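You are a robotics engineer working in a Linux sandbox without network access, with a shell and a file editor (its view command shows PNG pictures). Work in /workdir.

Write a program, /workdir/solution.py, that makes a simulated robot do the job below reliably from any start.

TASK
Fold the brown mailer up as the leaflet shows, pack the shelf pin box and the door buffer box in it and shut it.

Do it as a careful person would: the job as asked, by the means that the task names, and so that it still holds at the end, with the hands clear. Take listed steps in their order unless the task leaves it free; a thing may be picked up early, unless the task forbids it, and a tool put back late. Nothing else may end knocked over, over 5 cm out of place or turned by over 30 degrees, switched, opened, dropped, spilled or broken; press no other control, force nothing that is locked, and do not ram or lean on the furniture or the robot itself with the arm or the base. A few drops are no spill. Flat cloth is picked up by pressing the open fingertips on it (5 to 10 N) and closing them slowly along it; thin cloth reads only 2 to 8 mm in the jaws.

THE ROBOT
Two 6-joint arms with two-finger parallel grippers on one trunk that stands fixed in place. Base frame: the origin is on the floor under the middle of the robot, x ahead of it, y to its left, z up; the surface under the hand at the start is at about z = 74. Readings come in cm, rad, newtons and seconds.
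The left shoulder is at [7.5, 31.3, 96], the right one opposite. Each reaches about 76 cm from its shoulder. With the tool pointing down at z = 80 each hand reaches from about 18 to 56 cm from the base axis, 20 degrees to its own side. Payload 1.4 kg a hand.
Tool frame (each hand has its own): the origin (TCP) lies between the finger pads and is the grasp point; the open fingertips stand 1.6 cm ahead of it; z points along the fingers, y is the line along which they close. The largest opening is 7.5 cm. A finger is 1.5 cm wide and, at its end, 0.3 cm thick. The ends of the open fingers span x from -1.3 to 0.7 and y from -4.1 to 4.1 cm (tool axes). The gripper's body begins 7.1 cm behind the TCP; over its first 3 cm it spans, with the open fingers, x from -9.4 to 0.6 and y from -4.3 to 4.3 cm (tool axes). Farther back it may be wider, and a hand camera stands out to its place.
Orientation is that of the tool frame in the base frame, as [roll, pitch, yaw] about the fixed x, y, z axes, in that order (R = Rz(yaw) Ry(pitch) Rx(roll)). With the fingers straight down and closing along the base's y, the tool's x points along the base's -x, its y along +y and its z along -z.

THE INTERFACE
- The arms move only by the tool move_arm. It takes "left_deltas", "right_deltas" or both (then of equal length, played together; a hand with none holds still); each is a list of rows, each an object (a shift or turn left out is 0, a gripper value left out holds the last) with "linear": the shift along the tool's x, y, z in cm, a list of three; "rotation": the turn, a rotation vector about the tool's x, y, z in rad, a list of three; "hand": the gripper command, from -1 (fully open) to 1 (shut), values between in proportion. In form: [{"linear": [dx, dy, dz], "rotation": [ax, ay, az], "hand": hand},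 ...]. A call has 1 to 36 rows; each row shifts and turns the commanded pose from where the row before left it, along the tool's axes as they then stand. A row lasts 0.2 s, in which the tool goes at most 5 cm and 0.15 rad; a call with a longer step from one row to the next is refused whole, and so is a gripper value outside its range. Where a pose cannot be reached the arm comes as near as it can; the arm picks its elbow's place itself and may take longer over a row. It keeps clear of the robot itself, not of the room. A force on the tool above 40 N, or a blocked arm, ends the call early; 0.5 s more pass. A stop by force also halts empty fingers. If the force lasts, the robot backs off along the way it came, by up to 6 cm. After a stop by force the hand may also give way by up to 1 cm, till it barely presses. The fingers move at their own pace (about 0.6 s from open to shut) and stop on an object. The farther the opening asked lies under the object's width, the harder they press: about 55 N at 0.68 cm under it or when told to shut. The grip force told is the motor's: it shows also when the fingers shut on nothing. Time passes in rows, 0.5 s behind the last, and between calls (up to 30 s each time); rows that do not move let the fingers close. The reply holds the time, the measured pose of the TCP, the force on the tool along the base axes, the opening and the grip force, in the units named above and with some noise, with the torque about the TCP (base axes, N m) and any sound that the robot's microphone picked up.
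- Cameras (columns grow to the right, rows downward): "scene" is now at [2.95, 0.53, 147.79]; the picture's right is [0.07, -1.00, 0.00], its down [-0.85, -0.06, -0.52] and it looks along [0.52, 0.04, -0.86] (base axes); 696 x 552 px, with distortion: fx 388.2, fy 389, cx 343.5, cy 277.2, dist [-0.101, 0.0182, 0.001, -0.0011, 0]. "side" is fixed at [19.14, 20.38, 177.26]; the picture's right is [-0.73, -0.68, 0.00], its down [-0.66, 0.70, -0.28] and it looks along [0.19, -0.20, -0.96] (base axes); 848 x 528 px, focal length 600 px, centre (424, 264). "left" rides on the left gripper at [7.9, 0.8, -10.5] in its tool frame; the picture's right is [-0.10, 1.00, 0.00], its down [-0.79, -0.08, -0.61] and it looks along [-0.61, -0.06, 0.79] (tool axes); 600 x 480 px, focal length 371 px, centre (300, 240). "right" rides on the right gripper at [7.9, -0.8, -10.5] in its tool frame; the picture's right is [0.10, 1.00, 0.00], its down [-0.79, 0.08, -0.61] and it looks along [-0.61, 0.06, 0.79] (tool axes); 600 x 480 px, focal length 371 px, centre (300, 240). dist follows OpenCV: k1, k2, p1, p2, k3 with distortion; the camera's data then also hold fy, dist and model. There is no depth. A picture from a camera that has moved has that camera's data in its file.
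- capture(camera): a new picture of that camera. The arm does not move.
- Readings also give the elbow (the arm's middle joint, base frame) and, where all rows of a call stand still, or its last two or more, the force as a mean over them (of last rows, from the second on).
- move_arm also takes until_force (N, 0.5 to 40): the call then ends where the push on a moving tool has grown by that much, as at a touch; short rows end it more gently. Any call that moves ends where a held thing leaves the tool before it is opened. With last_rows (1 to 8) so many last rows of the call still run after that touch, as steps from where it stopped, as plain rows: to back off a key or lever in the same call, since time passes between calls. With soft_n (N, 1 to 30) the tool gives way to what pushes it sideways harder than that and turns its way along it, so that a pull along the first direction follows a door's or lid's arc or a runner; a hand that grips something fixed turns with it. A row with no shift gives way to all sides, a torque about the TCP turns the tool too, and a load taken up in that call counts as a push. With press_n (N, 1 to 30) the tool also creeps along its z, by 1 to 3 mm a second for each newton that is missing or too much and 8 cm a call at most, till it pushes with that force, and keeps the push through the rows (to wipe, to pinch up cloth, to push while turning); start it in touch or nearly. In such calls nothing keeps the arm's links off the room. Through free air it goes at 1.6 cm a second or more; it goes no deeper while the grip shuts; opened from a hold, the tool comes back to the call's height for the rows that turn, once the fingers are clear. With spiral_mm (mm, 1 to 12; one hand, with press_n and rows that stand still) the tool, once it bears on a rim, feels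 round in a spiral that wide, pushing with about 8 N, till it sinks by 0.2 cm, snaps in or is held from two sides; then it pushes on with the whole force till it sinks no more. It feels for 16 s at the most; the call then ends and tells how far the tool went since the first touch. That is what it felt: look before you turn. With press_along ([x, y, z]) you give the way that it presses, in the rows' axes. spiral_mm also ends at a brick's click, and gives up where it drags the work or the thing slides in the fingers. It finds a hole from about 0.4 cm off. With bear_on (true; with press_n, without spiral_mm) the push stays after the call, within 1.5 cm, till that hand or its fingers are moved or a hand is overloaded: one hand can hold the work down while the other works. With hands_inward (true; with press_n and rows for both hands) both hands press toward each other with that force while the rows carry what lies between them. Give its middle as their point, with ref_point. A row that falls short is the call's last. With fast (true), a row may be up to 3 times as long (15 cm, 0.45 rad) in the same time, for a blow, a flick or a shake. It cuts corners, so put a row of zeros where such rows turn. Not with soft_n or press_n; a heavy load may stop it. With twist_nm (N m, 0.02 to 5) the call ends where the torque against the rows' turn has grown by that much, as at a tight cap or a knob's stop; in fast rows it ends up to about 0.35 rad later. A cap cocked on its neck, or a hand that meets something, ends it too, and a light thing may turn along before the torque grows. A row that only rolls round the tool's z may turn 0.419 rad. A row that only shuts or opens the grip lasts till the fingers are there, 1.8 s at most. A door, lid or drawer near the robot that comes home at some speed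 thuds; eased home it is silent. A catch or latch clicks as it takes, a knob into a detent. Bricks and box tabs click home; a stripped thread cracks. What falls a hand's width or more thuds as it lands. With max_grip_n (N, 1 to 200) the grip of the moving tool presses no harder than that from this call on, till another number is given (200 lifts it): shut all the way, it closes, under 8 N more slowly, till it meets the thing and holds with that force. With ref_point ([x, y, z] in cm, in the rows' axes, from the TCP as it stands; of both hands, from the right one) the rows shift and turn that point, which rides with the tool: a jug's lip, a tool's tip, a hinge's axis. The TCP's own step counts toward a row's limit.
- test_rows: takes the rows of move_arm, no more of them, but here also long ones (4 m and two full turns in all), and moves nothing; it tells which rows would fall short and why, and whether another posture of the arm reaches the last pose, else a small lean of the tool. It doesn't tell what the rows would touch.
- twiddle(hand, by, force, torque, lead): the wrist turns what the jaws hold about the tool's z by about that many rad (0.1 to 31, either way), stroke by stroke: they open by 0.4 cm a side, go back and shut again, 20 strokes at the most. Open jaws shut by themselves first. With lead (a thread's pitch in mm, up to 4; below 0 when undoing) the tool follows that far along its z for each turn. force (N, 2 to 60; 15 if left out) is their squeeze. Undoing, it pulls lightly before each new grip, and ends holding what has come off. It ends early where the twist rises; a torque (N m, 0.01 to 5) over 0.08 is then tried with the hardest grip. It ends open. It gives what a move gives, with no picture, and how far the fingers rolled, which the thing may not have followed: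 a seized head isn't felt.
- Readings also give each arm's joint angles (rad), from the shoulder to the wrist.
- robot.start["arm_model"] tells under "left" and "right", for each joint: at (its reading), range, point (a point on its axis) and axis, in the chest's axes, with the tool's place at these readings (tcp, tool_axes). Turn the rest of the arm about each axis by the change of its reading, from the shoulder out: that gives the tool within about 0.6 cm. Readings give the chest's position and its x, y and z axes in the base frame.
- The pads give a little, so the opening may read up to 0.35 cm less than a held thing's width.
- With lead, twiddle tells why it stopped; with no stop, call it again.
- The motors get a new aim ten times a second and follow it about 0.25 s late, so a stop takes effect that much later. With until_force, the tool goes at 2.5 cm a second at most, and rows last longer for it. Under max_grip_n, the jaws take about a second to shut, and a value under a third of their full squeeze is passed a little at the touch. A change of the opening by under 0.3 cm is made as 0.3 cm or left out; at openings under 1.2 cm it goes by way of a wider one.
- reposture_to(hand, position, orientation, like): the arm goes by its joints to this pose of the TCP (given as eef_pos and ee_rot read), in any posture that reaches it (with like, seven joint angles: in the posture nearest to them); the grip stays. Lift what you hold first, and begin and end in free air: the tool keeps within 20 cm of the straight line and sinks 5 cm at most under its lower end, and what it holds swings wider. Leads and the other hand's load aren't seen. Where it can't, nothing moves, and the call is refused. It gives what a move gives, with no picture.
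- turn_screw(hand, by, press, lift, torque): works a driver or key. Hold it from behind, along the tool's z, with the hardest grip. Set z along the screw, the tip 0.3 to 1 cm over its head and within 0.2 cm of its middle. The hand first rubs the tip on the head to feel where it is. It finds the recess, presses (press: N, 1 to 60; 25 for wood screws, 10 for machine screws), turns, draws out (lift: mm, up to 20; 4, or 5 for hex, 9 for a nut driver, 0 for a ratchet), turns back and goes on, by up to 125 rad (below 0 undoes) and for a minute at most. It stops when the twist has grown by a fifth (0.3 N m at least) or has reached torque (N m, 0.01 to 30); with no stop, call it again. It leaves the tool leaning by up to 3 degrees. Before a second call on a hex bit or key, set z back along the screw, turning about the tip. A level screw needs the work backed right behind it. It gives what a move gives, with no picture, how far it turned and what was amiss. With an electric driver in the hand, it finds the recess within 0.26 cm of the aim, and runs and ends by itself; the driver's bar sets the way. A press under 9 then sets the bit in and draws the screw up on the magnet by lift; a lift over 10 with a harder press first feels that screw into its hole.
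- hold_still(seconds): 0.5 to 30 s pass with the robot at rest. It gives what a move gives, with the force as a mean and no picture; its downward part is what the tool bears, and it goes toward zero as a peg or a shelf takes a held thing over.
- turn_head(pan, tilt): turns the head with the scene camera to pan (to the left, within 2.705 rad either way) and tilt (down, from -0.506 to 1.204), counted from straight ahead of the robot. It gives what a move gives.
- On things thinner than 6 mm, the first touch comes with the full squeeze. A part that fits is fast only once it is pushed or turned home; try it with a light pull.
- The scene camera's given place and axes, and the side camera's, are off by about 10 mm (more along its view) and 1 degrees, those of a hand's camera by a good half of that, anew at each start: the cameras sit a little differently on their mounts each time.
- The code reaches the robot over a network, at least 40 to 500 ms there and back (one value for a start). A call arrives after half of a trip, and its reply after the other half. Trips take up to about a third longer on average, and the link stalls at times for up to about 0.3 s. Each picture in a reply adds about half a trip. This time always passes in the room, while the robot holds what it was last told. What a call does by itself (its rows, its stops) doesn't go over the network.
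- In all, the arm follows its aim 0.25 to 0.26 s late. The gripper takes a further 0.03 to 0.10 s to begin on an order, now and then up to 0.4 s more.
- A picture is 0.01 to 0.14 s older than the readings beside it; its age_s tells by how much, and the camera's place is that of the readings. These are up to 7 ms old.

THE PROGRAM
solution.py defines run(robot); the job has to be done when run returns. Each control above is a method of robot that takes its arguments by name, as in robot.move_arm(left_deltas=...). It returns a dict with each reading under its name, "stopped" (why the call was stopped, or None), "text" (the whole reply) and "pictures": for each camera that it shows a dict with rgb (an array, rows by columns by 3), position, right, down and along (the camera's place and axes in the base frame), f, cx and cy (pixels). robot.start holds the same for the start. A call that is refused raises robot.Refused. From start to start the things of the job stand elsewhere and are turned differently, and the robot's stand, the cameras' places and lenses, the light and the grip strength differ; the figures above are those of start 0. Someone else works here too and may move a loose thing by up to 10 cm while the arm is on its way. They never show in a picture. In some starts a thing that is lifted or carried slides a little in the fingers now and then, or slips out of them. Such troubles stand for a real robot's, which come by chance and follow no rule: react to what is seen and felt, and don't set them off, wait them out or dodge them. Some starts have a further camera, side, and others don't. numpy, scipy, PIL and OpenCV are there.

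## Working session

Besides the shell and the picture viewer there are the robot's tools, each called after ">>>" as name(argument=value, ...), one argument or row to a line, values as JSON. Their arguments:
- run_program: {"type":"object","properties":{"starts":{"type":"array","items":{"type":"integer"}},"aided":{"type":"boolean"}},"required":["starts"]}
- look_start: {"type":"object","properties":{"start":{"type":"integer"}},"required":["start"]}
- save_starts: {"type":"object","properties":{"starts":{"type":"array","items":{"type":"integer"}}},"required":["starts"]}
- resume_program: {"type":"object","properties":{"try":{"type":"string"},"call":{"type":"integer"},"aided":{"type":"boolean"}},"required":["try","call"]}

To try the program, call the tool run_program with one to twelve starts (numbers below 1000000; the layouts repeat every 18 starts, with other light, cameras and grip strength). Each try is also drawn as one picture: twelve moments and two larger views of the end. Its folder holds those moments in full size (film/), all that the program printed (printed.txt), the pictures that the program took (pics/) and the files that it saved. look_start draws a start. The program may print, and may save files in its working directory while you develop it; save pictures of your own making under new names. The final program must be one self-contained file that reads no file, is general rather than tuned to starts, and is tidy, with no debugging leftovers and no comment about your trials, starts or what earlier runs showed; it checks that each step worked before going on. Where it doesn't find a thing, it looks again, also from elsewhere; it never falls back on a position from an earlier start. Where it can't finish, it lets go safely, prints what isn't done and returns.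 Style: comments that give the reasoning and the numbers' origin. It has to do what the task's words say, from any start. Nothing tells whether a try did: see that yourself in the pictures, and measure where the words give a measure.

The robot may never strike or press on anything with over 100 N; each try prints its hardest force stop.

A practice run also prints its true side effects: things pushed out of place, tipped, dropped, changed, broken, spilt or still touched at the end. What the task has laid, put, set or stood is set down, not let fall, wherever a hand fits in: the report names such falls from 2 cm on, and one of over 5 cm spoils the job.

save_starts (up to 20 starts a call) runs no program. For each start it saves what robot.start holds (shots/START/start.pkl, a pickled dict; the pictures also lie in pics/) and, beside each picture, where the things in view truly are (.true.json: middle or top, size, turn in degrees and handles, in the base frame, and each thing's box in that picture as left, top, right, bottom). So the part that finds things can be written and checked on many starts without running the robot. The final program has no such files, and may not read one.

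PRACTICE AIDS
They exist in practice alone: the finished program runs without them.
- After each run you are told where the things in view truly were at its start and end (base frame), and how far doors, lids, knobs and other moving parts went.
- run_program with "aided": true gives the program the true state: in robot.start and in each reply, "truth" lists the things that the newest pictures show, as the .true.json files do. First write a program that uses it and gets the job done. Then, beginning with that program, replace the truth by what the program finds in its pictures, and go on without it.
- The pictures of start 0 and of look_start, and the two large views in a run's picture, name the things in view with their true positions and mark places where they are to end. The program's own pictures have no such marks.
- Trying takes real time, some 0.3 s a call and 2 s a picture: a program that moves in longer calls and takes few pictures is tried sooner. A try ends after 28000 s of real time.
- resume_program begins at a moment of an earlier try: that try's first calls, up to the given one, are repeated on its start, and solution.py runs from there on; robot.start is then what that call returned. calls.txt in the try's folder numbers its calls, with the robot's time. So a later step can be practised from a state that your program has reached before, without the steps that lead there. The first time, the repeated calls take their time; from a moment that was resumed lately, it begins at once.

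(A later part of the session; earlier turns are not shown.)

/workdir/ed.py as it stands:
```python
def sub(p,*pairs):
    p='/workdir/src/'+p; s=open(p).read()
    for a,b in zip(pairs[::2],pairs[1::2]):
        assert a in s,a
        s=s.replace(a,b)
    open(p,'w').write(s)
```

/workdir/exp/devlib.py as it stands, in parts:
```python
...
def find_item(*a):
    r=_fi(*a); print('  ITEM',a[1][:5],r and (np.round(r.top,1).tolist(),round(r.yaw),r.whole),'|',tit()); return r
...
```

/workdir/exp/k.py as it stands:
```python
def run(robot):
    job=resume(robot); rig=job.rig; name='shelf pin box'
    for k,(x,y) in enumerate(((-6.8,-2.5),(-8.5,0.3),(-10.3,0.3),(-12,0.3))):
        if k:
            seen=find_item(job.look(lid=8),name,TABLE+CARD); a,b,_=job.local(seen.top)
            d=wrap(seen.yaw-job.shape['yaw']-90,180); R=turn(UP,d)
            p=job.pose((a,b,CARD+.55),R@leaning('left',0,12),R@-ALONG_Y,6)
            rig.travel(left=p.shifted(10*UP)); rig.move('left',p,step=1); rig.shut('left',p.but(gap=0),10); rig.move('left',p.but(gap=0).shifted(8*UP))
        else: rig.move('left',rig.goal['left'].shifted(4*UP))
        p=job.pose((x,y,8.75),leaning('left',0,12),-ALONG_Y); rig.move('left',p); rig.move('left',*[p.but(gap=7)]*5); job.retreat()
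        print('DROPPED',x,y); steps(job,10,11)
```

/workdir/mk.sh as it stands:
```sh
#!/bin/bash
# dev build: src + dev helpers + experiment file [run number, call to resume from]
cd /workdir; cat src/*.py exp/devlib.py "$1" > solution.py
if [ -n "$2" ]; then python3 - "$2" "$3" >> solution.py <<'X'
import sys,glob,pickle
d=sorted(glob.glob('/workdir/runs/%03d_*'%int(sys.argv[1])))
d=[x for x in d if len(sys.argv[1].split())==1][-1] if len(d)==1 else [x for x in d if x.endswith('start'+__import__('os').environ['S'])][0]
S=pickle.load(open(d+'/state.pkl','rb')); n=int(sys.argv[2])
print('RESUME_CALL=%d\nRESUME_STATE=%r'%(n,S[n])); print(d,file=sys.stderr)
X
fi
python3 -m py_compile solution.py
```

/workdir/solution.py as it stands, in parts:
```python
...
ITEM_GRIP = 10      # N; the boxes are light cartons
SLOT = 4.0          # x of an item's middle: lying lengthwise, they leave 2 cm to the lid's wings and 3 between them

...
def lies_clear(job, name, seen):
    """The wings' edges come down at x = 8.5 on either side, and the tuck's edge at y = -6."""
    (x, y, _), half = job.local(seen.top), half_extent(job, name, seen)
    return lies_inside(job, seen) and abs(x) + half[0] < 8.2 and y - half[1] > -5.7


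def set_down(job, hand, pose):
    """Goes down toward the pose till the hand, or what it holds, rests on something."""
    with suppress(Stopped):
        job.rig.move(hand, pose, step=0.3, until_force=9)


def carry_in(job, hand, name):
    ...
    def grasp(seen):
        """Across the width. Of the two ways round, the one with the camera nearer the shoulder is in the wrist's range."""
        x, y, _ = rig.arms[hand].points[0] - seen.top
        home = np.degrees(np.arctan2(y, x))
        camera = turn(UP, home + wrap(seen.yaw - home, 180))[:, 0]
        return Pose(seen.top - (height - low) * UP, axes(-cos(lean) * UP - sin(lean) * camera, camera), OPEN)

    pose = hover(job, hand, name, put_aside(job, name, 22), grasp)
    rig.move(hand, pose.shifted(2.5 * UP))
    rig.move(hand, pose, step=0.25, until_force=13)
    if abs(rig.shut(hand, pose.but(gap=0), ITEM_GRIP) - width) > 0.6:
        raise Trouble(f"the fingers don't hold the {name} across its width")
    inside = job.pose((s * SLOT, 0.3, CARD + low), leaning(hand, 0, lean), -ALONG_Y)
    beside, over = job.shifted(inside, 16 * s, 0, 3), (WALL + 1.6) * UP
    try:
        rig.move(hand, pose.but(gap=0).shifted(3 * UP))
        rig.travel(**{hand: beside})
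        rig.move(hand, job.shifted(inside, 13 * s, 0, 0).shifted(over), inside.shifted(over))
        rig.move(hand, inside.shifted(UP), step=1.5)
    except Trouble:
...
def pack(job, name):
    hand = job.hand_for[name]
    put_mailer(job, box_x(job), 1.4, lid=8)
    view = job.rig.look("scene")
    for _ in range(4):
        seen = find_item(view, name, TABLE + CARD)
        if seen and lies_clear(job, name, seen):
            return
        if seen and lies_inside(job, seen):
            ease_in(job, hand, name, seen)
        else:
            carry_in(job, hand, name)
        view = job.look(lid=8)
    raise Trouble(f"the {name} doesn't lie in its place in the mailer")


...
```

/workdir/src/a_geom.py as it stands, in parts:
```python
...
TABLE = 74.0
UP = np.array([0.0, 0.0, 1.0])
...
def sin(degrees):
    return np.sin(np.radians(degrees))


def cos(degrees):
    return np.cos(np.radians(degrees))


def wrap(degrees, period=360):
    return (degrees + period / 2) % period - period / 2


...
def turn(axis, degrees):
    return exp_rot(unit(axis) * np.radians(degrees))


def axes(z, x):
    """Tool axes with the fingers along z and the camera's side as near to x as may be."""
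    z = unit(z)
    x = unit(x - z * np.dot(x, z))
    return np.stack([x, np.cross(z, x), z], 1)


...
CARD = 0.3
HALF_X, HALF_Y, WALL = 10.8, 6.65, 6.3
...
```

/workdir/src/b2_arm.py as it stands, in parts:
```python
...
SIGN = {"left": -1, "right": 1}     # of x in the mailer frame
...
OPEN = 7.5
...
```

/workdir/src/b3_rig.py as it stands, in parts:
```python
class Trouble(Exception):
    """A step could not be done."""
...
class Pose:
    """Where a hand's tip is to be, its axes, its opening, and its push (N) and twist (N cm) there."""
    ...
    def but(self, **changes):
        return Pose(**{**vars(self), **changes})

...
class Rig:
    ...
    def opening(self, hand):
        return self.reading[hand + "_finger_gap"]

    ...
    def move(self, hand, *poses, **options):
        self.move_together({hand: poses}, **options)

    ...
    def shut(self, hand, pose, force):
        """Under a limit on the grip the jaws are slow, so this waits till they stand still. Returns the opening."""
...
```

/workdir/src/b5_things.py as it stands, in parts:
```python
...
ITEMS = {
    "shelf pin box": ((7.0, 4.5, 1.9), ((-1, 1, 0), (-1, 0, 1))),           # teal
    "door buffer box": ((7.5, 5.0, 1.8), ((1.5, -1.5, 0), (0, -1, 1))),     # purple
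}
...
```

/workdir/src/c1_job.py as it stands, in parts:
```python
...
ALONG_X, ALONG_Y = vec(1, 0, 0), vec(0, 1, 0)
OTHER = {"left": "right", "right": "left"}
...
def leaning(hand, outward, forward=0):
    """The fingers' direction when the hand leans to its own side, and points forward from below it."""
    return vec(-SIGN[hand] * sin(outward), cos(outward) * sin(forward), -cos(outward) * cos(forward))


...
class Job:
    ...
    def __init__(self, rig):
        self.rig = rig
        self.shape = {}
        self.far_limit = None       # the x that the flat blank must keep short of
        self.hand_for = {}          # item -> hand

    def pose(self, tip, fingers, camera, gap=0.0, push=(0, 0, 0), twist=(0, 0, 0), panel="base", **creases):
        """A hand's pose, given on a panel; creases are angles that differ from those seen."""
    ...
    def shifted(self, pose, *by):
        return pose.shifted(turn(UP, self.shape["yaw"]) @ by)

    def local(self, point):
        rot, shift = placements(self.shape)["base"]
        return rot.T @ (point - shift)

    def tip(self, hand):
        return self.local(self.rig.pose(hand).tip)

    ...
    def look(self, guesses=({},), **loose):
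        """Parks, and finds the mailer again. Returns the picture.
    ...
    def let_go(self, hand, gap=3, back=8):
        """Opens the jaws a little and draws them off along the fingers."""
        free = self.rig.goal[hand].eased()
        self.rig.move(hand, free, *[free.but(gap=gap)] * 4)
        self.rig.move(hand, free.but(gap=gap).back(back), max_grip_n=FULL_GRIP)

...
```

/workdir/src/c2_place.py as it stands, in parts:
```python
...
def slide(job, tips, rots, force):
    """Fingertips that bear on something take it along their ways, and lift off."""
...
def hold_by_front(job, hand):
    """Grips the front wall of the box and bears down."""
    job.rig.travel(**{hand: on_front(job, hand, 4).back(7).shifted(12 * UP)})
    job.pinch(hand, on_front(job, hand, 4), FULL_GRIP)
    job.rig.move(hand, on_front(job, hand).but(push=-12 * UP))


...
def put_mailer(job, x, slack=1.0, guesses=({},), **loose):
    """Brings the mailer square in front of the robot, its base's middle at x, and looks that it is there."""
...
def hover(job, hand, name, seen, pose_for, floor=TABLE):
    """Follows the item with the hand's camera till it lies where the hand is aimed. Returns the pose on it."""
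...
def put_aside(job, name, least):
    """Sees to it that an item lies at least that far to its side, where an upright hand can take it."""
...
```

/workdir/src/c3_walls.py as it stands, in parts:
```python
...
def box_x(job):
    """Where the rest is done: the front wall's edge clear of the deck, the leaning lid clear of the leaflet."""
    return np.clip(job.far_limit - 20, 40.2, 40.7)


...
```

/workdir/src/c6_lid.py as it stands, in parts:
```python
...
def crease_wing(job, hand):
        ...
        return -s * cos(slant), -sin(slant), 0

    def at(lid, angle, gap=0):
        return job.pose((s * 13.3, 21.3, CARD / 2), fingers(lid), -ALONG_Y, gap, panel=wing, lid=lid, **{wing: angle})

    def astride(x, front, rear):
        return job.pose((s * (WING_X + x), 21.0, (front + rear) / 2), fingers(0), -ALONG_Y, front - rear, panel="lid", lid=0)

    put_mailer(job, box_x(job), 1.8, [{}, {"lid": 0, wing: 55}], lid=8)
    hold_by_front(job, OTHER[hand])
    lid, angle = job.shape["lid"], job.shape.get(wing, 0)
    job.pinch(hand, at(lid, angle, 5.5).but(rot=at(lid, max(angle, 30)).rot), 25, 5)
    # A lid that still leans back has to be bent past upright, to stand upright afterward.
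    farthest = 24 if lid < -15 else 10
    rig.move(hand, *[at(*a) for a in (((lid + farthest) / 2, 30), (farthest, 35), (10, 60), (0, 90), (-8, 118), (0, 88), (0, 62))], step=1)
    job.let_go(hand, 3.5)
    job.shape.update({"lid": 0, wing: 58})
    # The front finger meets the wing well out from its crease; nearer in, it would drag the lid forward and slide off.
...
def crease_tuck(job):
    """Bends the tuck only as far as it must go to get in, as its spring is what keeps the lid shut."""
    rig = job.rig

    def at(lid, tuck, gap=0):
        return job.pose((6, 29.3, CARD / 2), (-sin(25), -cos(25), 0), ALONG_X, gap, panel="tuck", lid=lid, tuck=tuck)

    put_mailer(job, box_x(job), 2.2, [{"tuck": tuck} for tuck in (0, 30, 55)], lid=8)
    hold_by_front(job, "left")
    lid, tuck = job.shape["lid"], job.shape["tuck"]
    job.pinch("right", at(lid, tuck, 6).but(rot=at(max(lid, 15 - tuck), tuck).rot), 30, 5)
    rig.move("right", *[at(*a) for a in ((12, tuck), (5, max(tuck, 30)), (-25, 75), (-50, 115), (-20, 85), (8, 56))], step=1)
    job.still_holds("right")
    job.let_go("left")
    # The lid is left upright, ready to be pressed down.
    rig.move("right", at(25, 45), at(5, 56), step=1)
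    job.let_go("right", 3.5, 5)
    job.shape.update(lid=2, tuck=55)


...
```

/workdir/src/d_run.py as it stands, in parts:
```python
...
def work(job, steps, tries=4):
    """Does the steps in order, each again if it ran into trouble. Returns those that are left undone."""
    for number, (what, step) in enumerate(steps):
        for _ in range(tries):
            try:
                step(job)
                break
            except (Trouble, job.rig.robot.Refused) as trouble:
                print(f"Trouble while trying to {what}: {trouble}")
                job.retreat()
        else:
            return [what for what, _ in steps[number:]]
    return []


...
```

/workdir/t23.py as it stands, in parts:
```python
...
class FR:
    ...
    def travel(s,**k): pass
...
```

```bash
cd /workdir && cat src/c3_walls.py src/c4_sides.py
```

```text
# ---------------------------------------------------------------- back wall and front wall
# A crease is elastic for some 13 degrees and then yields under a steady moment. Let go, it
# keeps a good half of its greatest bend, and some more if it was held there for a while.
# So each fold is taken far past its place.

# Moment under which a crease gives way, N cm; about 2 for each cm of its length.
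YIELD = {"wall": 42, "tuck": 37, "side": 26, "ear": 11}
FOLDED = {"back": 8, "lid": 8}      # how unsure these creases are while the lid leans back


def flat_x(job):
    """Where the blank lies for the back wall: the wing within reach, the base clear of the deck."""
    return np.clip(job.far_limit - TUCK_Y - TUCK, 27, 29.7)


def box_x(job):
    """Where the rest is done: the front wall's edge clear of the deck, the leaning lid clear of the leaflet."""
    return np.clip(job.far_limit - 20, 40.2, 40.7)


def by_one_finger(job, hand, point, lean, gap, push, which, forward=0):
    """A pose from the end of its inner finger (which = 1) or outer finger (-1), with the jaws across the mailer."""
    outward = vec(SIGN[hand] * cos(lean), 0, -sin(lean))
    return job.pose(point + which * outward * (gap + FINGER) / 2, leaning(hand, lean, forward), -ALONG_Y, gap, push)


def curl_wing(job, y, squeeze):
    """Gives the right wing a first bend. One fingertip stands beside its crease, and the hand rolls
    about it while the other pad has the wing's edge by friction alone. Tells whether that held."""
    rig, inset, shut = job.rig, (OPEN - WING) / 2, WING - 0.7
    pivot = vec(WING_X - inset - FINGER, y, CARD)

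    def rolled(lean, width, gap, down, up):
        normal = vec(-sin(lean), 0, cos(lean))
        lever = vec(cos(lean), 0, sin(lean)) * (width / 2 + FINGER)
        return job.pose(pivot + lever, sin(19) * ALONG_Y - cos(19) * normal, -ALONG_Y, gap,
                        normal * up - UP * down, np.cross(lever, normal * up + UP * down))

    level = -np.degrees(CARD / OPEN)
    pivot[2] += job.press({"right": rolled(level, OPEN, OPEN, 0, 0)}, 10)["right"]
    rig.move("right", rolled(level, OPEN, OPEN, 25, -4))
    # The outer finger slides up to the edge only while it bears lightly on the table, so it is relieved by degrees.
    rig.move("right", *[rolled(lean, OPEN - inset, shut, 25, up) for lean, up in np.linspace((level, -4), (1, 5), 22)],
             max_grip_n=squeeze)
    width = rig.opening("right")
    rig.move("right", rolled(10, width, shut, 25, 5), step=0.7)
    held = rig.opening("right") > shut + 0.3
    if held:
        with suppress(Stopped):
            rig.move("right", rolled(28, width, shut, 25, 5), step=0.9)
    free = rig.goal["right"].eased().but(gap=OPEN)
    rig.move("right", free.shifted(0.5 * UP), free.shifted(4 * UP), max_grip_n=FULL_GRIP)
    return held


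def scoop_wing(job):
    """The lower finger slides over the table, under the bent wing, and raises it into the jaws."""
    rig = job.rig

    def at(x, z, push=(0, 0, 0), gap=5):
        return by_one_finger(job, "right", vec(WING_X + x, 20.5, z), 55, gap, push, -1)

    rig.move("right", at(WING + 2, 3), step=1.5)
    rig.move("right", at(WING + 1.6, 0.2), at(WING + 1.6, 0.2, (0, 0, -3)), step=0.5)
    rig.move("right", at(WING + 0.6, 0.2, (-2, 0, -3)), at(WING - 1.2, 0.2, (-3, 0, -2)), at(2.7, 1.7, (-1, 0, 3)), step=0.35)
    job.shut_on_card("right", at(2.7, 1.7, gap=0), 20)


def on_wing(job, back, lid, wing, slant, moments=(0, 0), gap=0):
    """The right hand on the right wing, putting these moments on the back wall's and the lid's crease."""
    pose = job.pose((12.9, 20.5, CARD / 2), (-cos(slant), -sin(slant), 0), -ALONG_Y, gap,
                    panel="right wing", back=back, lid=lid, **{"right wing": wing})
    levers = job.local(pose.tip)[1:] - [(HALF_Y, 0), (HALF_Y + WALL * cos(back), WALL * sin(back))]
    # Least effort, with 10 N cm of twist counted as 1 N.
    along, up, twist = np.linalg.lstsq(np.c_[-levers[:, 1], levers[:, 0], [10, 10]], vec(*moments), rcond=None)[0]
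    rot = turn(UP, job.shape["yaw"])
    return pose.but(push=rot @ vec(0, along, up), twist=rot @ vec(10 * twist, 0, 0))


def take_wing(job):
    """Gets the right wing between the pads, whether it lies flat or stands in the air."""
    if "back" in job.shape:
        angles = job.shape["back"], job.shape["lid"], job.shape["right wing"]
        job.pinch("right", on_wing(job, *angles, 0, gap=6), 20, 5)
        return
    if not any(curl_wing(job, y, squeeze) for y, squeeze in ((20, 13), (21, 16), (19.5, 11))):
        raise Trouble("the wing's edge slips off the pad")
    scoop_wing(job)


def back_wall_stands(job):
    job.look([{"back": back, "lid": lid} for back, lid in ((72, -40), (45, -20), (40, 0), (20, 0), (0, 0))], **FOLDED)
    return job.shape["back"] > 52 and job.shape["lid"] < -25


def fold_back_wall(job):
    """The wall is too low to take hold of, so the lid is its handle, and gets bent backward for that."""
    rig = job.rig
    if "back" in job.shape:
        if back_wall_stands(job):
            return
        put_mailer(job, flat_x(job), **FOLDED)
    else:
        put_mailer(job, flat_x(job))
    job.press({"left": job.pose((-5, -2.2, CARD), leaning("left", 11), -ALONG_X)}, 22)
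    held = rig.pose("left").tip
    take_wing(job)
    if job.shape.get("lid", 0) > -20:
        job.shape.update({"back": 30, "lid": 0, "right wing": 15})
        rig.move("right", *[on_wing(job, *a) for a in (
            (15, 5, 40, 5, (40, 20)), (45, 6, 40, 15, (42, 20)), (82, 6, 30, 22, (42, 20)), (50, 3, 35, 25, (5, 0)))], step=1)
        job.still_holds("right")
        # Lid and wall now stand in one line, and only a twist of the hand can break that backward.
        rig.move("right", *[on_wing(job, *a) for a in (
            (48, -10, 35, 25, (0, -35)), (52, -28, 35, 25, (5, -40)), (75, -38, 25, 28, (30, -40)))], step=1, max_grip_n=FULL_GRIP)
    job.shape.update(back=65, lid=-40)
    rig.move("right", on_wing(job, 100, -48, 15, 33, (42, -40)), on_wing(job, 135, -70, 10, 42, (45, -40)),
             on_wing(job, 144, -77, 10, 44, (55, -40)), step=1, max_grip_n=FULL_GRIP)
    rig.wait(20)
    rig.move("right", on_wing(job, 120, -62, 18, 35, (20, -20)), on_wing(job, 88, -42, 35, 24), step=1)
    job.still_holds("right")
    # Both hands take the mailer away from the deck. The holder's tip tells where it has got to.
    onward = vec(box_x(job) - job.shape["x"], 0, 0)
    eased = rig.goal["left"].but(push=(0, 0, -9))
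    rig.move("left", eased)
    rig.move_together({"right": [rig.goal["right"], *[rig.goal["right"].shifted(onward)] * 2],
                       "left": [eased.but(push=(5, 0, -9)), eased.shifted(onward).but(push=(5, 0, -9)), eased.shifted(onward)]}, step=0.8)
    job.shape = changed(job.shape, ("x", "y"), rig.pose("left").tip - held)
    job.shape.update({"left back ear": -10, "right back ear": -10})
    job.lift_off("left")
    crease_front_wall(job)
    if not back_wall_stands(job):
        raise Trouble("the back wall sprang back")


def crease_front_wall(job):
    """With the front wall held down and the base raised by the wing, that crease gets a first bend."""
    rig = job.rig
    job.press({"left": job.pose((-6, -8.8, CARD), leaning("left", 20, 6), -ALONG_X)}, 24)
    held, (rot, shift) = rig.goal["right"].eased(), placements(job.shape)["base"]
    axis, pivot = rot[:, 0], shift - HALF_Y * rot[:, 1]

    def raised(angle, moment):
        lever = turn(axis, angle) @ (held.tip - pivot)
        onward = np.cross(axis, lever)
        return held.but(tip=pivot + lever, rot=turn(axis, angle) @ held.rot, push=moment * onward / (onward @ onward))

    rig.move("right", *[raised(angle, YIELD["wall"]) for angle in (2, 10, 20, 30, 42)], step=1, max_grip_n=FULL_GRIP)
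    rig.wait(5)
    rig.move("right", raised(25, 20), raised(10, 0), raised(0, 0), step=1.5)
    free = held.but(gap=4)
    rig.move("right", free, free, free, job.shifted(free, 4, -2.5, 2))
    job.lift_off("left")
    job.shape.update({"front": 12, "right wing": 18})


def on_front_wall(job, angle, moment=YIELD["wall"], clear=0):
    """The right hand's closed fingers behind the front wall, 1.5 cm from its edge."""
    along, normal, crease = vec(0, -cos(angle), sin(angle)), vec(0, sin(angle), cos(angle)), vec(4, -HALF_Y, CARD / 2)
    if angle <= 90:
        edge = crease + WALL * along
        tip = edge - vec(0, 0.65 + clear, min(np.interp(angle, [20, 70], [2.2, 1.6]), edge[2] - 0.2))
        # While the wall lies low only friction lifts it, which takes a push toward the crease.
        push = moment / WALL * (normal - along * np.interp(angle, [20, 60], [1.05, 0]))
    else:
        tip = crease + (WALL - 1.5) * along - normal * CARD / 2 - 0.5 * sin(angle) * ALONG_Y
        push = moment / (WALL - 1.5) * normal
    fingers = leaning("right", np.interp(angle, [20, 90], [10, 36]), np.interp(angle, [20, 60], [5, 0]))
    return job.pose(tip, fingers, ALONG_X, push=push)


def sweep_front_wall(job, farthest):
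    rig = job.rig
    job.press({"left": job.pose((-3.5, 2.2, CARD), leaning("left", 37), -ALONG_X)}, 26)
    holding, angle = rig.goal["left"], job.shape["front"]

    def sweep(poses, step):
        """The holder pushes against the sweeping hand, so that the table needn't."""
        rig.move_together({"right": poses, "left": [holding.but(push=holding.push - pose.push * [1, 1, 0]) for pose in poses]}, step=step)

    start = on_front_wall(job, angle, 0, 1.5)
    rig.travel(right=start.shifted(9 * UP))
    rig.move("right", start, on_front_wall(job, angle, 0, 0.3), step=1.5)
    if angle < 25:
        # The fingers roll up toward the edge as it rises, so they back off once and go in deeper.
        sweep([on_front_wall(job, a) for a in np.linspace(angle, 70, 8)], 0.5)
        sweep([on_front_wall(job, *a) for a in ((55, 20), (35, 0), (20, 0, 1.2), (20, 0, 0.3))], 1)
        angle = 20
    sweep([on_front_wall(job, a) for a in np.linspace(angle, farthest - 7, 12)] + [on_front_wall(job, farthest, 60)], 0.5)
    if rig.lag("right") < 2:
        rig.wait(30)
        sweep([on_front_wall(job, *a) for a in ((130, 30), (110, 20), (90, 10), (65, 0))], 2.5)
    job.lift_off("right")
    rig.move("right", job.shifted(rig.goal["right"], 7, 0, 0))
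    job.lift_off("left")


def fold_front_wall(job):
    """The wall has to end upright within some degrees, else the sides jam on its ears."""
    for farthest in (142, 146, 152, 158):
        put_mailer(job, box_x(job), 1.1, **FOLDED)
        if job.shape.get("front", 0) < 6:
            take_wing(job)
            crease_front_wall(job)
            job.look(**FOLDED)
        sweep_front_wall(job, farthest)
        job.shape.update({"left front ear": -10, "right front ear": -10})
        job.inspect("right", 11, 15, [{"front": angle} for angle in (86, 70, 45, 25, 5)])
        if job.shape["front"] > 83.5:
            return
    raise Trouble("the front wall springs back")


# ---------------------------------------------------------------- ears and sides

EAR_IN = 75     # an ear that sticks out farther than this holds its side down


def sweep_ear(job, hand, wall):
    """Sweeps an ear round with the closed fingers."""
    rig, s, t, ear = job.rig, SIGN[hand], 1 if wall == "back" else -1, f"{hand} {wall} ear"

    def at(angle, moment=YIELD["ear"]):
        # Pushed hard high up, an ear would tip its wall inward and dig into the side panel. So at the front the
        # tip begins low and leads the way; at the back, where the lid's wing allows no such lean, it begins far out.
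        # At a lean of 43 degrees the fingers' slanting edge stands upright, like a rod.
        first, last = ((4.2, 1.3, 39, 15), (4.2, 3.5, 43, 0)) if wall == "front" else ((5.2, 2.6, 47, 2), (4.2, 3.5, 43, 6))
        radius, height, lean, forward = (np.interp(angle, [50, 110], ends) for ends in zip(first, last))
        rot, shift = job.frame(ear, **{ear: angle})
        tip = rot @ vec(s * (EAR_X + radius), t * (HALF_Y + height), -0.6) + shift
        return job.pose(tip, leaning(hand, lean, forward), s * ALONG_X, push=rot[:, 2] * moment / radius)

    rot, shift = job.frame(ear, **{ear: min(job.shape[ear], 0)})
    behind = np.max(t * (SLABS[ear] @ rot.T + shift)[:, 1]) + 1.9
    start = job.shifted(at(0, 0), 0, t * behind - job.local(at(0).tip)[1], 0)
    beside = job.shifted(start, s * (EAR_X + EAR + 3) - job.local(start.tip)[0], 0, 0)
    rig.travel(**{hand: job.shifted(beside, 0, -3 * t, 8)})
    rig.move(hand, beside, start)
    # The ear keeps 0.6 of its bend, and its wall gives way by some degrees, the back wall most.
    rig.move(hand, *[at(angle) for angle in np.linspace(0, 164 if wall == "back" else 155, 11)], step=0.6)
    if rig.lag(hand) > 3:
        rig.move(hand, start, beside)
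        raise Trouble(f"the {ear} doesn't give way")
    rig.wait(10)
    rig.move(hand, *[at(angle, 0) for angle in (130, 110, 90, 65)], step=1)
    rig.move(hand, job.shifted(rig.goal[hand], 2 * s, 0, 0), job.shifted(rig.goal[hand], 3 * s, 0, 6))
    job.shape[ear] = 90


def fold_ears(job, hand):
    holder, ears = OTHER[hand], [f"{hand} {wall} ear" for wall in ("back", "front")]
    put_mailer(job, box_x(job), 1.6, **FOLDED)
    job.press({holder: job.pose((SIGN[holder] * 3, -2.5, CARD), leaning(holder, 12, 8), -ALONG_Y)}, 22)
    for wall in ("back", "front"):
        if job.shape[f"{hand} {wall} ear"] < EAR_IN:
            sweep_ear(job, hand, wall)
    job.lift_off(holder)
    job.look(**FOLDED)
    likely = (90, 90), (90, 40), (90, 0), (40, 90), (0, 90), (40, 40), (0, 0)
    job.inspect(hand, 11, 15, [{"front": job.shape["front"] - 4, **dict(zip(ears, angles))} for angles in likely])
    if min(job.shape[ear] for ear in ears) < EAR_IN:
        raise Trouble(f"an ear on the {hand} sprang back")


def right_front_wall(job):
    """Folding the ears has pushed the wall out by some ten degrees, and its crease's friction keeps it there."""
    job.look(**FOLDED)
    hold_by_front(job, "right")
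    job.rig.move("right", *[on_front(job, "right", front=angle).but(push=-12 * UP) for angle in (98, 98, 98, 88)], step=0.6)
    job.let_go("right", 4)
    job.inspect("right", 11, 15, [{"front": angle} for angle in (86, 72)])
    if job.shape["front"] < 81:
        raise Trouble("the front wall leans outward, and the sides would jam on its ears")


def hold_by_ear(job, hand):
    """Pinches a folded back ear, stands the back wall upright by it and bears down."""
    s, ear = SIGN[hand], f"{hand} back ear"

    # The wrist doesn't reach far enough to follow a wall that has sagged.
    forward = turn(ALONG_X, max(85 - job.shape["back"], 0))

    def at(gap):
        pose = job.pose((s * (EAR_X + 3.8), HALF_Y + 3.2, CARD / 2), (-s * sin(25), -cos(25), 0), s * ALONG_X, gap, panel=ear)
        rot = turn(UP, job.shape["yaw"])
        return pose.but(rot=rot @ forward @ rot.T @ pose.rot)

    job.pinch(hand, at(4.5), FULL_GRIP, 9)
    job.shape.update({"back": 90, ear: 86})
    job.rig.move(hand, at(0).but(push=-3 * UP), at(0).but(push=-12 * UP), step=0.6)


def astride_side(job, hand, gap, lean=0, inward=0.4, height=3.6):
    return job.pose((SIGN[hand] * (HALF_X - inward), 0.5, height), leaning(hand, lean, 15), -ALONG_Y, gap)


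def hold_by_side(job, hand):
    """Grips a finished side and bears down."""
    job.pinch(hand, astride_side(job, hand, 4), 25, 9)
    job.rig.move(hand, job.rig.goal[hand].but(push=-12 * UP))


def side_creases(hand, *angles):
    return dict(zip((f"{hand} outer", f"{hand} rim", f"{hand} inner"), angles))


def raise_side(job, hand):
    """Gets a finger under the edge of the side's three panels and stands them up."""
    rig, s, holder = job.rig, SIGN[hand], OTHER[hand]

    def under(angle, clear=0):
        lean, gap = np.interp(angle, [15, 75], [45, 0]), np.interp(angle, [45, 75], [0, 5.5])
        along, normal = vec(s * cos(angle), 0, sin(angle)), vec(-s * sin(angle), 0, cos(angle))
        edge = vec(s * (HALF_X + clear), 0.5, CARD / 2) + (SIDE_X - HALF_X) * along
        point = edge + 2.6 * leaning(hand, lean) + 0.6 * vec(s * cos(lean), 0, -sin(lean))
        push = (normal - along * cos(angle)) * (clear == 0) * YIELD["side"] / (SIDE_X - HALF_X)
        return by_one_finger(job, hand, point, lean, gap, push, 1, 15)

    # The holder tips the box, so that the panel's edge leaves the table.
    held, (rot, shift) = rig.goal[holder], placements(job.shape)["base"]
    pivot, tilt = rot @ vec(-s * HALF_X, 0, 0) + shift, turn(rot[:, 1], -s * 8)
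    tipped = Pose(pivot + tilt @ (held.tip - pivot), tilt @ held.rot, held.gap, -4 * UP, -s * 30 * rot[:, 1])
    rig.move(holder, tipped, step=0.6)
    rig.travel(**{hand: under(13, 4).shifted(7 * UP)})
    rig.move(hand, under(13, 4), under(13, 0.5), step=1.2)
    rig.move_together({holder: [held], hand: [under(20)]}, step=0.5)
    rig.move(hand, *[under(angle) for angle in (30, 45, 60, 75, 90)], step=0.8)


def curl_side(job, hand):
    """The inner finger takes the inner wall over the ears and down, till the jaws are astride the side."""
    rig, s, radius = job.rig, SIGN[hand], 4.0

    def over(bend):
        rim = min(0.6 * bend, 90)
        rot, shift = job.frame(f"{hand} inner", **side_creases(hand, 90, rim, bend - rim))
        point = rot @ vec(s * (INNER_X + radius), 0.5, -FINGER / 2) + shift
        gap = np.clip(HALF_X - s * point[0] + np.interp(bend, [95, 115], [1.2, 0]), 0.8, 5.5)
        push = rot[:, 2] * YIELD["side"] / radius
        if bend > 90:       # from here on the jaws do the sideways part
            push = vec(-s, 0, push[2] * (bend < 140))
        return by_one_finger(job, hand, point, 0, gap if bend > 60 else 5.5, push, 1, 15)

    def beside(outer, lean, gap, down=0):
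        normal = vec(-s * sin(outer), 0, cos(outer))
        point = vec(s * (HALF_X + 4.5 * cos(outer)), 0.5, 4.5 * sin(outer)) - FINGER * normal
        return by_one_finger(job, hand, point, lean, gap, 4 * normal - down * UP, -1, 25)

    if job.shape[f"{hand} rim"] < 30:
        raise_side(job, hand)
        way = [over(bend) for bend in (20, 40, 60, 75, 90, 105)]
    else:
        # A side that has sprung back keeps its curl. The outer finger stands it up, and the hand rolls over it.
        way = [beside(*a) for a in ((35, 55, OPEN), (65, 55, OPEN), (90, 55, OPEN), (90, 30, 6, 3), (90, 15, 5, 5))]
        rig.travel(**{hand: job.shifted(way[0].eased(), 6 * s, 0, 7)})
        rig.move(hand, job.shifted(way[0].eased(), 6 * s, 0, 0))
    rig.move(hand, *way, *[over(bend) for bend in (120, 135, 150)], step=0.5, max_grip_n=FULL_GRIP)


def snap_tabs(job, hand):
    """Squeezes the inner wall home. Rolling the hand lets it ride up, so that its two tabs pass
    over the base; then the pads wipe it down, and the tabs drop into their slots."""
    rig, clicks = job.rig, job.rig.clicks

    def at(*args):
        return astride_side(job, hand, *args)

    rig.move(hand, at(2.0, 0, 1.0), *[at(0, 2, 0.8)] * 4, step=0.3, max_grip_n=FULL_GRIP)
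    if rig.opening(hand) < 0.6:
        raise Trouble(f"the {hand} side is not between the fingers")
    rig.move(hand, *[at(0, 9, 0.5)] * 4, at(0), at(0), step=0.5)
    rig.move(hand, *[at(2.6)] * 4)
    high, low = at(0, -3, 0.4, 3.0), at(0, -3, 0.4, 2.2)
    for lean in (6, 9, 6, 12, 9):
        if rig.clicks >= clicks + 2:
            break
        rig.move(hand, at(2.6, lean, 0.4, 3.0))
        rig.move(hand, *[at(0, lean, 0.4, 3.0)] * 6, max_grip_n=25)
        rig.move(hand, *[at(0, a, 0.4, 3.0) for a in (0, 0, -6, -6, -3)], step=0.5)
        rig.move(hand, *[high] * 4, max_grip_n=12)
        with suppress(Stopped):
            rig.move(hand, high.but(push=-15 * UP), *[low.but(push=-20 * UP)] * 5, step=0.15)
        rig.move(hand, low, *[low.but(gap=2.6)] * 3, at(2.6), max_grip_n=FULL_GRIP)
    if rig.clicks == clicks:
        raise Trouble(f"the {hand} side's tabs didn't click home")


def fold_side(job, hand):
    """Folds one side up, over the ears and down inside, while the other hand has the box in its grip."""
    holder, outer = OTHER[hand], f"{hand} outer"
    if outer in job.shape:
        likely = (0, 0, 0), (4, 25, 0), (25, 0, 0), (48, 5, 5), (52, 55, 45), (90, 80, 100)
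        job.look([side_creases(hand, *angles) for angles in likely], **FOLDED)
        if job.shape[outer] < 10 < job.shape[f"{hand} rim"]:
            # The side has bent at its rim and not at its foot, so an ear holds it down.
            job.shape.update({f"{hand} back ear": EAR_IN - 1, f"{hand} front ear": EAR_IN - 1})
            fold_ears(job, hand)
            if f"{holder} outer" not in job.shape:
                right_front_wall(job)
    else:
        put_mailer(job, box_x(job), 2, **FOLDED)
        job.shape.update(side_creases(hand, 0, 0, 0))
    if f"{holder} outer" in job.shape:
        hold_by_side(job, holder)
    else:
        hold_by_ear(job, holder)
    if job.shape[outer] < 80:
        curl_side(job, hand)
    else:
        job.rig.travel(**{hand: astride_side(job, hand, 5).back(9)})
        job.rig.move(hand, astride_side(job, hand, 5))
    snap_tabs(job, hand)
    job.shape.update(side_creases(hand, 90, 80, 100), front=90, back=90, **{f"{hand} back ear": 90, f"{hand} front ear": 90})
    job.let_go(hand)
    job.let_go(holder, 3, 5)
    job.lift_off(holder)


def seat_tabs(job):
    """A press on each rim takes the tabs all the way into their slots."""
    job.look(lid=8)
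    for hand in HANDS:
        higher = job.press({hand: job.pose((SIGN[hand] * (HALF_X - 0.6), -1, WALL + CARD), -UP, SIGN[hand] * ALONG_X)}, 24)
        job.lift_off(hand)
        job.park()
        if abs(higher[hand]) > 1:
            raise Trouble(f"the {hand} rim is not at its height")
        job.shape.update(side_creases(hand, 90, 90, 90))
```

```bash
cd /workdir && cat > src/c5_pack.py <<'EOF'


# ---------------------------------------------------------------- packing

ITEM_GRIP = 10      # N; the boxes are light cartons
SLOT = 4.0          # x of an item's middle: lying lengthwise, they leave 2 cm to the lid's wings and 3 between them


def half_extent(job, name, seen):
    return np.abs(turn(UP, seen.yaw - job.shape["yaw"])) @ ITEMS[name][0] / 2


def lies_clear(job, name, seen):
    """The wings' edges come down at x = 8.5 on either side, and the tuck's edge at y = -6."""
    (x, y, _), half = job.local(seen.top), half_extent(job, name, seen)
    return abs(x) + half[0] < 8.2 and y - half[1] > -5.7


def set_down(job, hand, pose):
    """Goes down toward the pose till the hand, or what it holds, rests on something."""
    with suppress(Stopped):
        job.rig.move(hand, pose, step=0.3, until_force=9)


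def carry_in(job, name, seen, floor=TABLE):
    """Picks an item up from floor and sets it down in the box. It stays low but for the way over the side."""
    rig, hand, (_, width, height) = job.rig, job.hand_for[name], ITEMS[name][0]
    s = SIGN[hand]
    low = 0.55      # of the fingertips over what the item lies on
    lean = 12       # toward the camera, which keeps the fingers' broad side off the back wall

    def grasp(sighting):
        """Across the width. Of the two ways round, the one with the camera nearer the shoulder is in the wrist's range."""
        x, y, _ = rig.arms[hand].points[0] - sighting.top
        home = np.degrees(np.arctan2(y, x))
        camera = turn(UP, home + wrap(sighting.yaw - home, 180))[:, 0]
        return Pose(sighting.top - (height - low) * UP, axes(-cos(lean) * UP - sin(lean) * camera, camera), OPEN)

    pose = hover(job, hand, name, seen, grasp, floor)
    rig.move(hand, pose.shifted(2.5 * UP))
    rig.move(hand, pose, step=0.25, until_force=13)
    if abs(rig.shut(hand, pose.but(gap=0), ITEM_GRIP) - width) > 0.6:
        raise Trouble(f"the fingers don't hold the {name} across its width")
    inside = job.pose((s * SLOT, 0.3, CARD + low), leaning(hand, 0, lean), -ALONG_Y)
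    beside, over = job.shifted(inside, 16 * s, 0, 3), (WALL + 1.6) * UP
    try:
        rig.move(hand, pose.but(gap=0).shifted(3 * UP))
        rig.travel(**{hand: beside})
        rig.move(hand, job.shifted(inside, 13 * s, 0, 0).shifted(over), inside.shifted(over))
        rig.move(hand, inside.shifted(UP), step=1.5)
    except Trouble:
        if rig.opening(hand) > width - 0.6:
            set_down(job, hand, rig.goal[hand].but(gap=0).shifted((TABLE + low - rig.goal[hand].tip[2]) * UP))
        raise
    rig.move(hand, inside, inside.shifted(-0.1 * UP), step=0.3)
    job.let_go(hand, width + 1.2, 11)


def ease_in(job, name, seen):
    """A fingertip on its top takes an item away from the walls, while the other hand holds the box."""
    x, y, _ = job.local(seen.top)
    hand = "right" if x > 0 else "left"

    def on_top(x, y):
        return job.pose((x, y, CARD + ITEMS[name][0][2]), leaning(hand, 8, 20), -ALONG_Y)

    begin, end = on_top(x, np.clip(y, -3, 3)), on_top(SIGN[hand] * min(abs(x), 6.6 - half_extent(job, name, seen)[0]), 0.5)
    hold_by_front(job, OTHER[hand])
    job.rig.travel(**{hand: begin.shifted(9 * UP)})
    set_down(job, hand, begin)
    slide(job, {hand: np.linspace(job.rig.pose(hand).tip, end.tip, 5)}, {hand: [end.rot] * 5}, 8)
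    job.let_go(OTHER[hand])


def pack(job, name):
    put_mailer(job, box_x(job), 1.4, lid=8)
    view = job.rig.look("scene")
    for _ in range(4):
        seen = find_item(view, name, TABLE + CARD)
        # As the head sees them, items in the box lie within x = 8, and those on the table beyond 13.
        x, y, _ = np.abs(job.local(seen.top)) if seen else [np.inf] * 3
        if x > 12.7 or y > HALF_Y + 1.8:
            carry_in(job, name, put_aside(job, name, 22))
        elif x > 9:
            rim = TABLE + WALL + CARD
            carry_in(job, name, find_item(view, name, rim) or seen, rim)
        elif not lies_clear(job, name, seen):
            ease_in(job, name, seen)
        else:
            return
        view = job.look(lid=8)
    raise Trouble(f"the {name} doesn't lie in its place in the mailer")
EOF
python3 - <<'EOF'
from ed import sub
sub('c1_job.py', """        self.hand_for = {}          # item -> hand
""", """        self.hand_for = {}          # item -> hand
        self.retrying = False       # whether the step at hand may be half done
""")
sub('d_run.py', """        for _ in range(tries):
            try:
""", """        for attempt in range(tries):
            job.retrying = attempt > 0
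            try:
""")
sub('c6_lid.py', """    put_mailer(job, box_x(job), 1.8, [{}, {"lid": 0, wing: 55}], lid=8)
""", """    put_mailer(job, box_x(job), 1.8, [{wing: 12}, {"lid": 0, wing: 12}, {"lid": 0, wing: 55}] if job.retrying else [{}], lid=8)
""", """[{"tuck": tuck} for tuck in (0, 30, 55)], lid=8)""", """[{"tuck": tuck} for tuck in ((0, 30, 55) if job.retrying else (0,))], lid=8)""")
EOF
cat exp/devlib.py
```

```text
# ---- development only
import pickle, builtins, sys
np.set_printoptions(precision=2, suppress=True, linewidth=170)
LOG=open('log.txt','w',buffering=1)
def print(*a,**k):
    builtins.print(*a,**k,file=LOG)
    if str(a[0]).startswith(('Trouble','Not done','The mailer')): builtins.print(*a)
TRUTH={}; TRIES=3
SHORT={'front wall':'front','back wall':'back','tuck flap':'tuck','outer wall':'outer','wall top':'rim','inner wall':'inner','lid wing':'wing'}
class Spy:
    def __init__(s,r): s.r=r; s.start=r.start; s.n=0; s.Refused=r.Refused; s.note(r.start)
    def note(s,rep):
        for t in rep.get('truth',[]) or []:
            n=t['name'].replace('brown mailer ','')
            for a,b in SHORT.items(): n=n.replace(a,b)
            TRUTH[n]=t
        extra=[l for l in rep['text'].split('\n') if not l.startswith(('clock','left_','right_','chest','head pan','left joints','right joints','truth','stops so far'))]
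        if extra and 'left_eef_pos' in rep and s.n: print('   TEXT',s.n,' '.join(extra)[:170])
        return rep
    def __getattr__(s,k):
        def f(**kw):
            s.n+=1; return s.note(getattr(s.r,k)(**kw))
        return f
def tshape():
    m=TRUTH['brown mailer']
    return dict(x=m['centre'][0],y=m['centre'][1],yaw=m['yaw'],**{k:v['now'] for k,v in TRUTH.items() if 'now' in v})
def fmt(s):
    g=lambda k:'%.0f'%s.get(k,0); o='%.1f %.1f %.0f'%(s['x'],s['y'],s['yaw'])
    for k in ('front','back','lid','tuck'):
        if abs(s.get(k,0))>1.5: o+=' '+k[0]+g(k)
    for tag,ks in (('E',[f'{h} {w} ear' for h in HANDS for w in('front','back')]),('L',['left outer','left rim','left inner']),('R',['right outer','right rim','right inner']),('W',['left wing','right wing'])):
        if max(abs(s.get(k,0)) for k in ks)>1.5: o+=' '+tag+','.join(map(g,ks))
    return o
def tr():
    if 'brown mailer' not in TRUTH: return ''
    m=TRUTH['brown mailer']
    return 'T '+fmt(tshape())+(' tilt%s'%m['tilt'] if m.get('tilt',0)>1 else '')
def tit(): return ' '.join('%s%s%.0f%s'%(n[0],TRUTH[n]['centre'],TRUTH[n]['yaw'],' tilt%s'%TRUTH[n]['tilt'] if TRUTH[n].get('tilt',0)>3 else '') for n in ITEMS if n in TRUTH)
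JOB=[None]; STATES={}; LOOKS=[]
def keep(rig):
    job=JOB[0]
    STATES[rig.robot.n]=pickle.dumps(dict(zero={h:rig.arms[h].zero for h in HANDS},mounts=rig.mounts,aim=rig.aim,guess=rig.guess,
        goal={h:vars(g) for h,g in rig.goal.items()},job={k:v for k,v in vars(job).items() if k!='rig'},truth=TRUTH))
def save():
    pickle.dump(STATES,open('state.pkl','wb')); pickle.dump(LOOKS,open('looks.pkl','wb'))
def caller():
    f=sys._getframe(2); ch=[]
    while f and f.f_code.co_name not in('work','run'):
        if f.f_code.co_name not in('move','move_together','travel','<lambda>'): ch.append(f.f_code.co_name)
        f=f.f_back
    return '<'.join(ch[:2])
def hand_line(job,h):
    rig=job.rig
    if 'yaw' not in job.shape: return h[0]
    R=placements(job.shape)['base'][0]; f=lambda v,d=1:','.join('%.*f'%(d,x) for x in v)
    return '%s %s e%s F%s g%.2f'%(h[0],f(job.tip(h)),f(R.T@(rig.pose(h).tip-rig.goal[h].tip)),f(R.T@rig.force(h),0),rig.opening(h))
def st(job,h,tag=''): keep(job.rig); print('#%d'%job.rig.robot.n,tag,hand_line(job,h),tr())
_play,_wait,_look,_jlook=Rig.play,Rig.wait,Rig.look,Job.look
def _kept(rig,tracks,**k):
    who=caller()
    try: _play(rig,tracks,**k)
    finally:
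        keep(rig); it=any(w in who for w in ('item','pack','hover','carry','ease_in','set_down'))
        print('#%d'%rig.robot.n,who,' '.join(hand_line(JOB[0],h) for h in tracks),'|',tit() if it else tr())
def _waited(rig,s): _wait(rig,s); keep(rig); print('#%d'%rig.robot.n,'wait',s,'|',tr())
def _looked(rig,camera):
    v=_look(rig,camera); LOOKS.append(dict(n=rig.robot.n,camera=camera,who=caller(),png=cv2.imencode('.jpg',v.rgb.astype(np.uint8),[1,97])[1],hidden=np.packbits(v.hidden>0),
        view={k:x for k,x in vars(v).items() if k not in('rgb','warmth','hidden')},shape=dict(JOB[0].shape),truth=dict(TRUTH))); return v
def _jlooked(job,*a,**k):
    v=_jlook(job,*a,**k); print('  LOOK',fmt(job.shape),'|',tr()); return v
Rig.play,Rig.wait,Rig.look,Job.look=_kept,_waited,_looked,_jlooked
_insp=Job.inspect
def _inspected(job,h,x,z,g): _insp(job,h,x,z,g); print('  INSPECT',' '.join('%s %.1f(%.1f)'%(c,job.shape[c],tshape().get(c,0)) for c in g[0]))
Job.inspect=_inspected
_fi=find_item
def find_item(*a):
    r=_fi(*a); print('  ITEM',a[1][:5],r and (np.round(r.top,1).tolist(),round(r.yaw),r.whole),'|',tit()); return r
def marked(what,step):
    def f(job):
        job.rig.wait(.5); print('STEP',what,'#%d'%job.rig.robot.n,'t%.0f'%job.rig.reading['clock'],tr(),tit())
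        try: step(job)
        finally: save()
    return what,f
def begin(robot):
    JOB[0]=Job(Rig(Spy(robot))); return JOB[0]
def resume(robot):
    """job as it stood at call RESUME_CALL of an earlier try"""
    if 'RESUME_STATE' not in globals(): return begin(robot)
    d=pickle.loads(RESUME_STATE); TRUTH.update(d['truth'])
    rig=Rig(Spy(robot)); rig.robot.n=RESUME_CALL
    for h in HANDS: rig.arms[h].zero=d['zero'][h]
    rig.mounts=d['mounts']; rig.aim=d['aim']; rig.guess=d['guess']; rig.goal={h:Pose(**g) for h,g in d['goal'].items()}
    job=JOB[0]=Job(rig); vars(job).update(d['job'])
    return job
def steps(job,a=0,b=99,tries=TRIES):
    left=work(job,[marked(*s) for s in STEPS[a:b]],tries)
    job.rig.wait(.5); print('END',left,'#%d'%job.rig.robot.n,'t%.0f'%job.rig.reading['clock'],tr(),tit()); save()
```

```bash
cd /workdir && grep -h -A2 "STEP fold in the lid's tuck" runs/080_*/log.txt | grep LOOK | cut -c1-220; ls runs | tail -8; grep -n "STEP pack" runs/080_start304/log.txt | cut -c1-200; sed -n 1,12p runs/087_*/log.txt | cut -c1-200
```

```text
  LOOK 41.8 0.4 -92 f90 b90 l-2 E90,90,90,90 L90,90,90 R90,90,90 W98,98 | T 42.6 0.7 -92 f90 b90 E90,90,90,90 L90,91,89 R90,94,86 W100,100
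  LOOK 41.6 1.3 -94 f90 b90 l-2 E90,90,90,90 L90,90,90 R90,90,90 W98,98 | T 41.9 1.4 -94 f90 b90 E90,90,90,90 L90,92,87 R90,90,90 W100,100
  LOOK 42.7 -0.8 -95 f90 b90 l-5 E90,90,90,90 L90,90,90 R90,90,90 W98,98 | T 43.8 0.1 -94 f89 b89 l2 E90,90,90,90 L90,90,89 R90,89,90 W98,100
  LOOK 41.4 -0.1 -94 f90 b90 E90,90,90,90 L90,90,90 R90,90,90 W98,98 | T 40.9 0.1 -93 f90 b90 l2 E90,90,90,90 L90,92,88 R90,91,89 W99,99
  LOOK 41.7 0.9 -95 f90 b90 E90,90,90,90 L90,90,90 R90,90,90 W98,98 | T 42.4 0.5 -96 f89 b90 l3 E90,90,90,90 L90,94,85 R90,89,91 W100,100
  LOOK 42.9 -0.3 -94 f90 b90 E90,90,90,90 L90,90,90 R90,90,90 W98,98 | T 44.0 -0.4 -93 f90 b90 l2 E90,90,90,90 L90,90,89 R90,92,88 W99,99
  LOOK 42.3 -0.1 -93 f90 b90 l-2 E90,90,90,90 L90,90,90 R90,90,90 W98,98 | T 42.3 1.2 -91 f90 b90 E90,90,90,90 L90,92,88 R90,90,89 W100,100
  LOOK 41.9 -0.4 -92 f90 b90 E90,90,90,90 L90,90,90 R90,90,90 W98,98 | T 41.5 -0.2 -91 f90 b90 E90,90,90,90 L90,91,89 R90,90,90 W100,99
  LOOK 41.7 0.1 -94 f90 b90 E90,90,90,90 L90,90,90 R90,90,90 W98,98 | T 43.2 0.0 -94 f90 b90 l2 E90,90,90,90 L90,94,86 R90,90,89 W99,99
  LOOK 42.5 -0.2 -94 f90 b90 l-3 E90,90,90,90 L90,90,90 R90,90,90 W98,98 | T 43.1 -1.8 -96 f90 b90 l2 E90,90,90,90 L90,91,89 R90,90,90 W100,100
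  LOOK 41.4 0.0 -94 f90 b90 l-4 E90,90,90,90 L90,90,90 R90,90,90 W98,98 | T 41.1 0.4 -92 f90 b90 E90,90,90,90 L90,94,86 R90,90,90 W100,100
080_start301
080_start302
080_start303
080_start304
080_start305
080_start306
080_start307
087_start304
243:STEP pack the shelf pin box #244 t655 T 41.3 -0.1 -90 f89 b89 l-41 E90,90,90,90 L90,91,89 R90,90,90 W0,19 s[36.2, 40.5, 74.9]-165 d[36.4, -40.2, 74.9]-131
264:STEP pack the door buffer box #263 t684 T 41.3 -0.1 -90 f89 b89 l-41 E90,90,90,90 L90,91,89 R90,90,90 W0,19 s[41.7, 3.9, 75.2]179 d[36.4, -40.2, 74.9]-131
#256  l -20.0,0.3,8.5 e-0.0,-0.0,-0.3 F-1,-1,-3 g4.42 | T 41.3 -0.1 -90 f89 b89 l-41 E90,90,90,90 L90,91,89 R90,90,90 W0,19
#257  l -6.8,-2.7,8.7 e-0.0,-0.2,-0.1 F-2,-4,0 g4.42 | T 41.3 -0.1 -90 f89 b89 l-41 E90,90,90,90 L90,91,89 R90,90,90 W0,19
#258  l -6.7,-2.5,8.8 e0.1,0.0,0.1 F-2,-3,1 g7.00 | T 41.3 -0.1 -90 f89 b89 l-41 E90,90,90,90 L90,91,89 R90,90,90 W0,19
#259 let_go<retreat l -6.9,-2.7,8.6 e-0.1,-0.2,-0.2 F-1,-0,-2 g7.50 | T 41.3 -0.1 -90 f89 b89 l-41 E90,90,90,90 L90,91,89 R90,90,90 W0,19
#260 let_go<retreat l -6.8,-4.1,14.4 e-0.0,-0.4,-0.3 F0,-1,-3 g7.50 | T 41.3 -0.1 -90 f89 b89 l-41 E90,90,90,90 L90,91,89 R90,90,90 W0,19
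#261 retreat l -6.8,-3.9,19.5 e-0.0,-0.2,-0.2 F-2,-1,-2 g7.50 | T 41.3 -0.1 -90 f89 b89 l-41 E90,90,90,90 L90,91,89 R90,90,90 W0,19
#262 retreat l -45.9,-20.6,24.7 e0.1,-0.1,-0.3 F-2,2,2 g7.50 | T 41.3 -0.1 -90 f89 b89 l-41 E90,90,90,90 L90,91,89 R90,90,90 W0,19
DROPPED -6.8 -2.5
#263 wait 0.5 | T 41.3 -0.1 -90 f89 b89 l-41 E90,90,90,90 L90,91,89 R90,90,90 W0,19
STEP pack the shelf pin box #263 t683 T 41.3 -0.1 -90 f89 b89 l-41 E90,90,90,90 L90,91,89 R90,90,90 W0,19 s[39.1, 6.8, 75.2]179 d[36.4, -40.2, 74.9]-131
  LOOK 41.7 -0.2 -91 f90 b90 l-42 E90,90,90,90 L90,90,90 R90,90,90 W0,18 | T 41.3 -0.1 -90 f89 b89 l-41 E90,90,90,90 L90,91,89 R90,90,90 W0,19
  ITEM shelf ([40.6, 6.7, 76.2], 0, False) | s[39.1, 6.8, 75.2]179 d[36.4, -40.2, 74.9]-131
```

```bash
cd /workdir && sed -i 's/((-6.8,-2.5),(-8.5,0.3),(-10.3,0.3),(-12,0.3))/((-6.8,-2.5),(-7.6,0.3),(-10.3,0.3),(-12.3,0.3))/' exp/k.py && S=304 ./mk.sh exp/k.py 80 255
```

```text
/workdir/runs/080_start304
```

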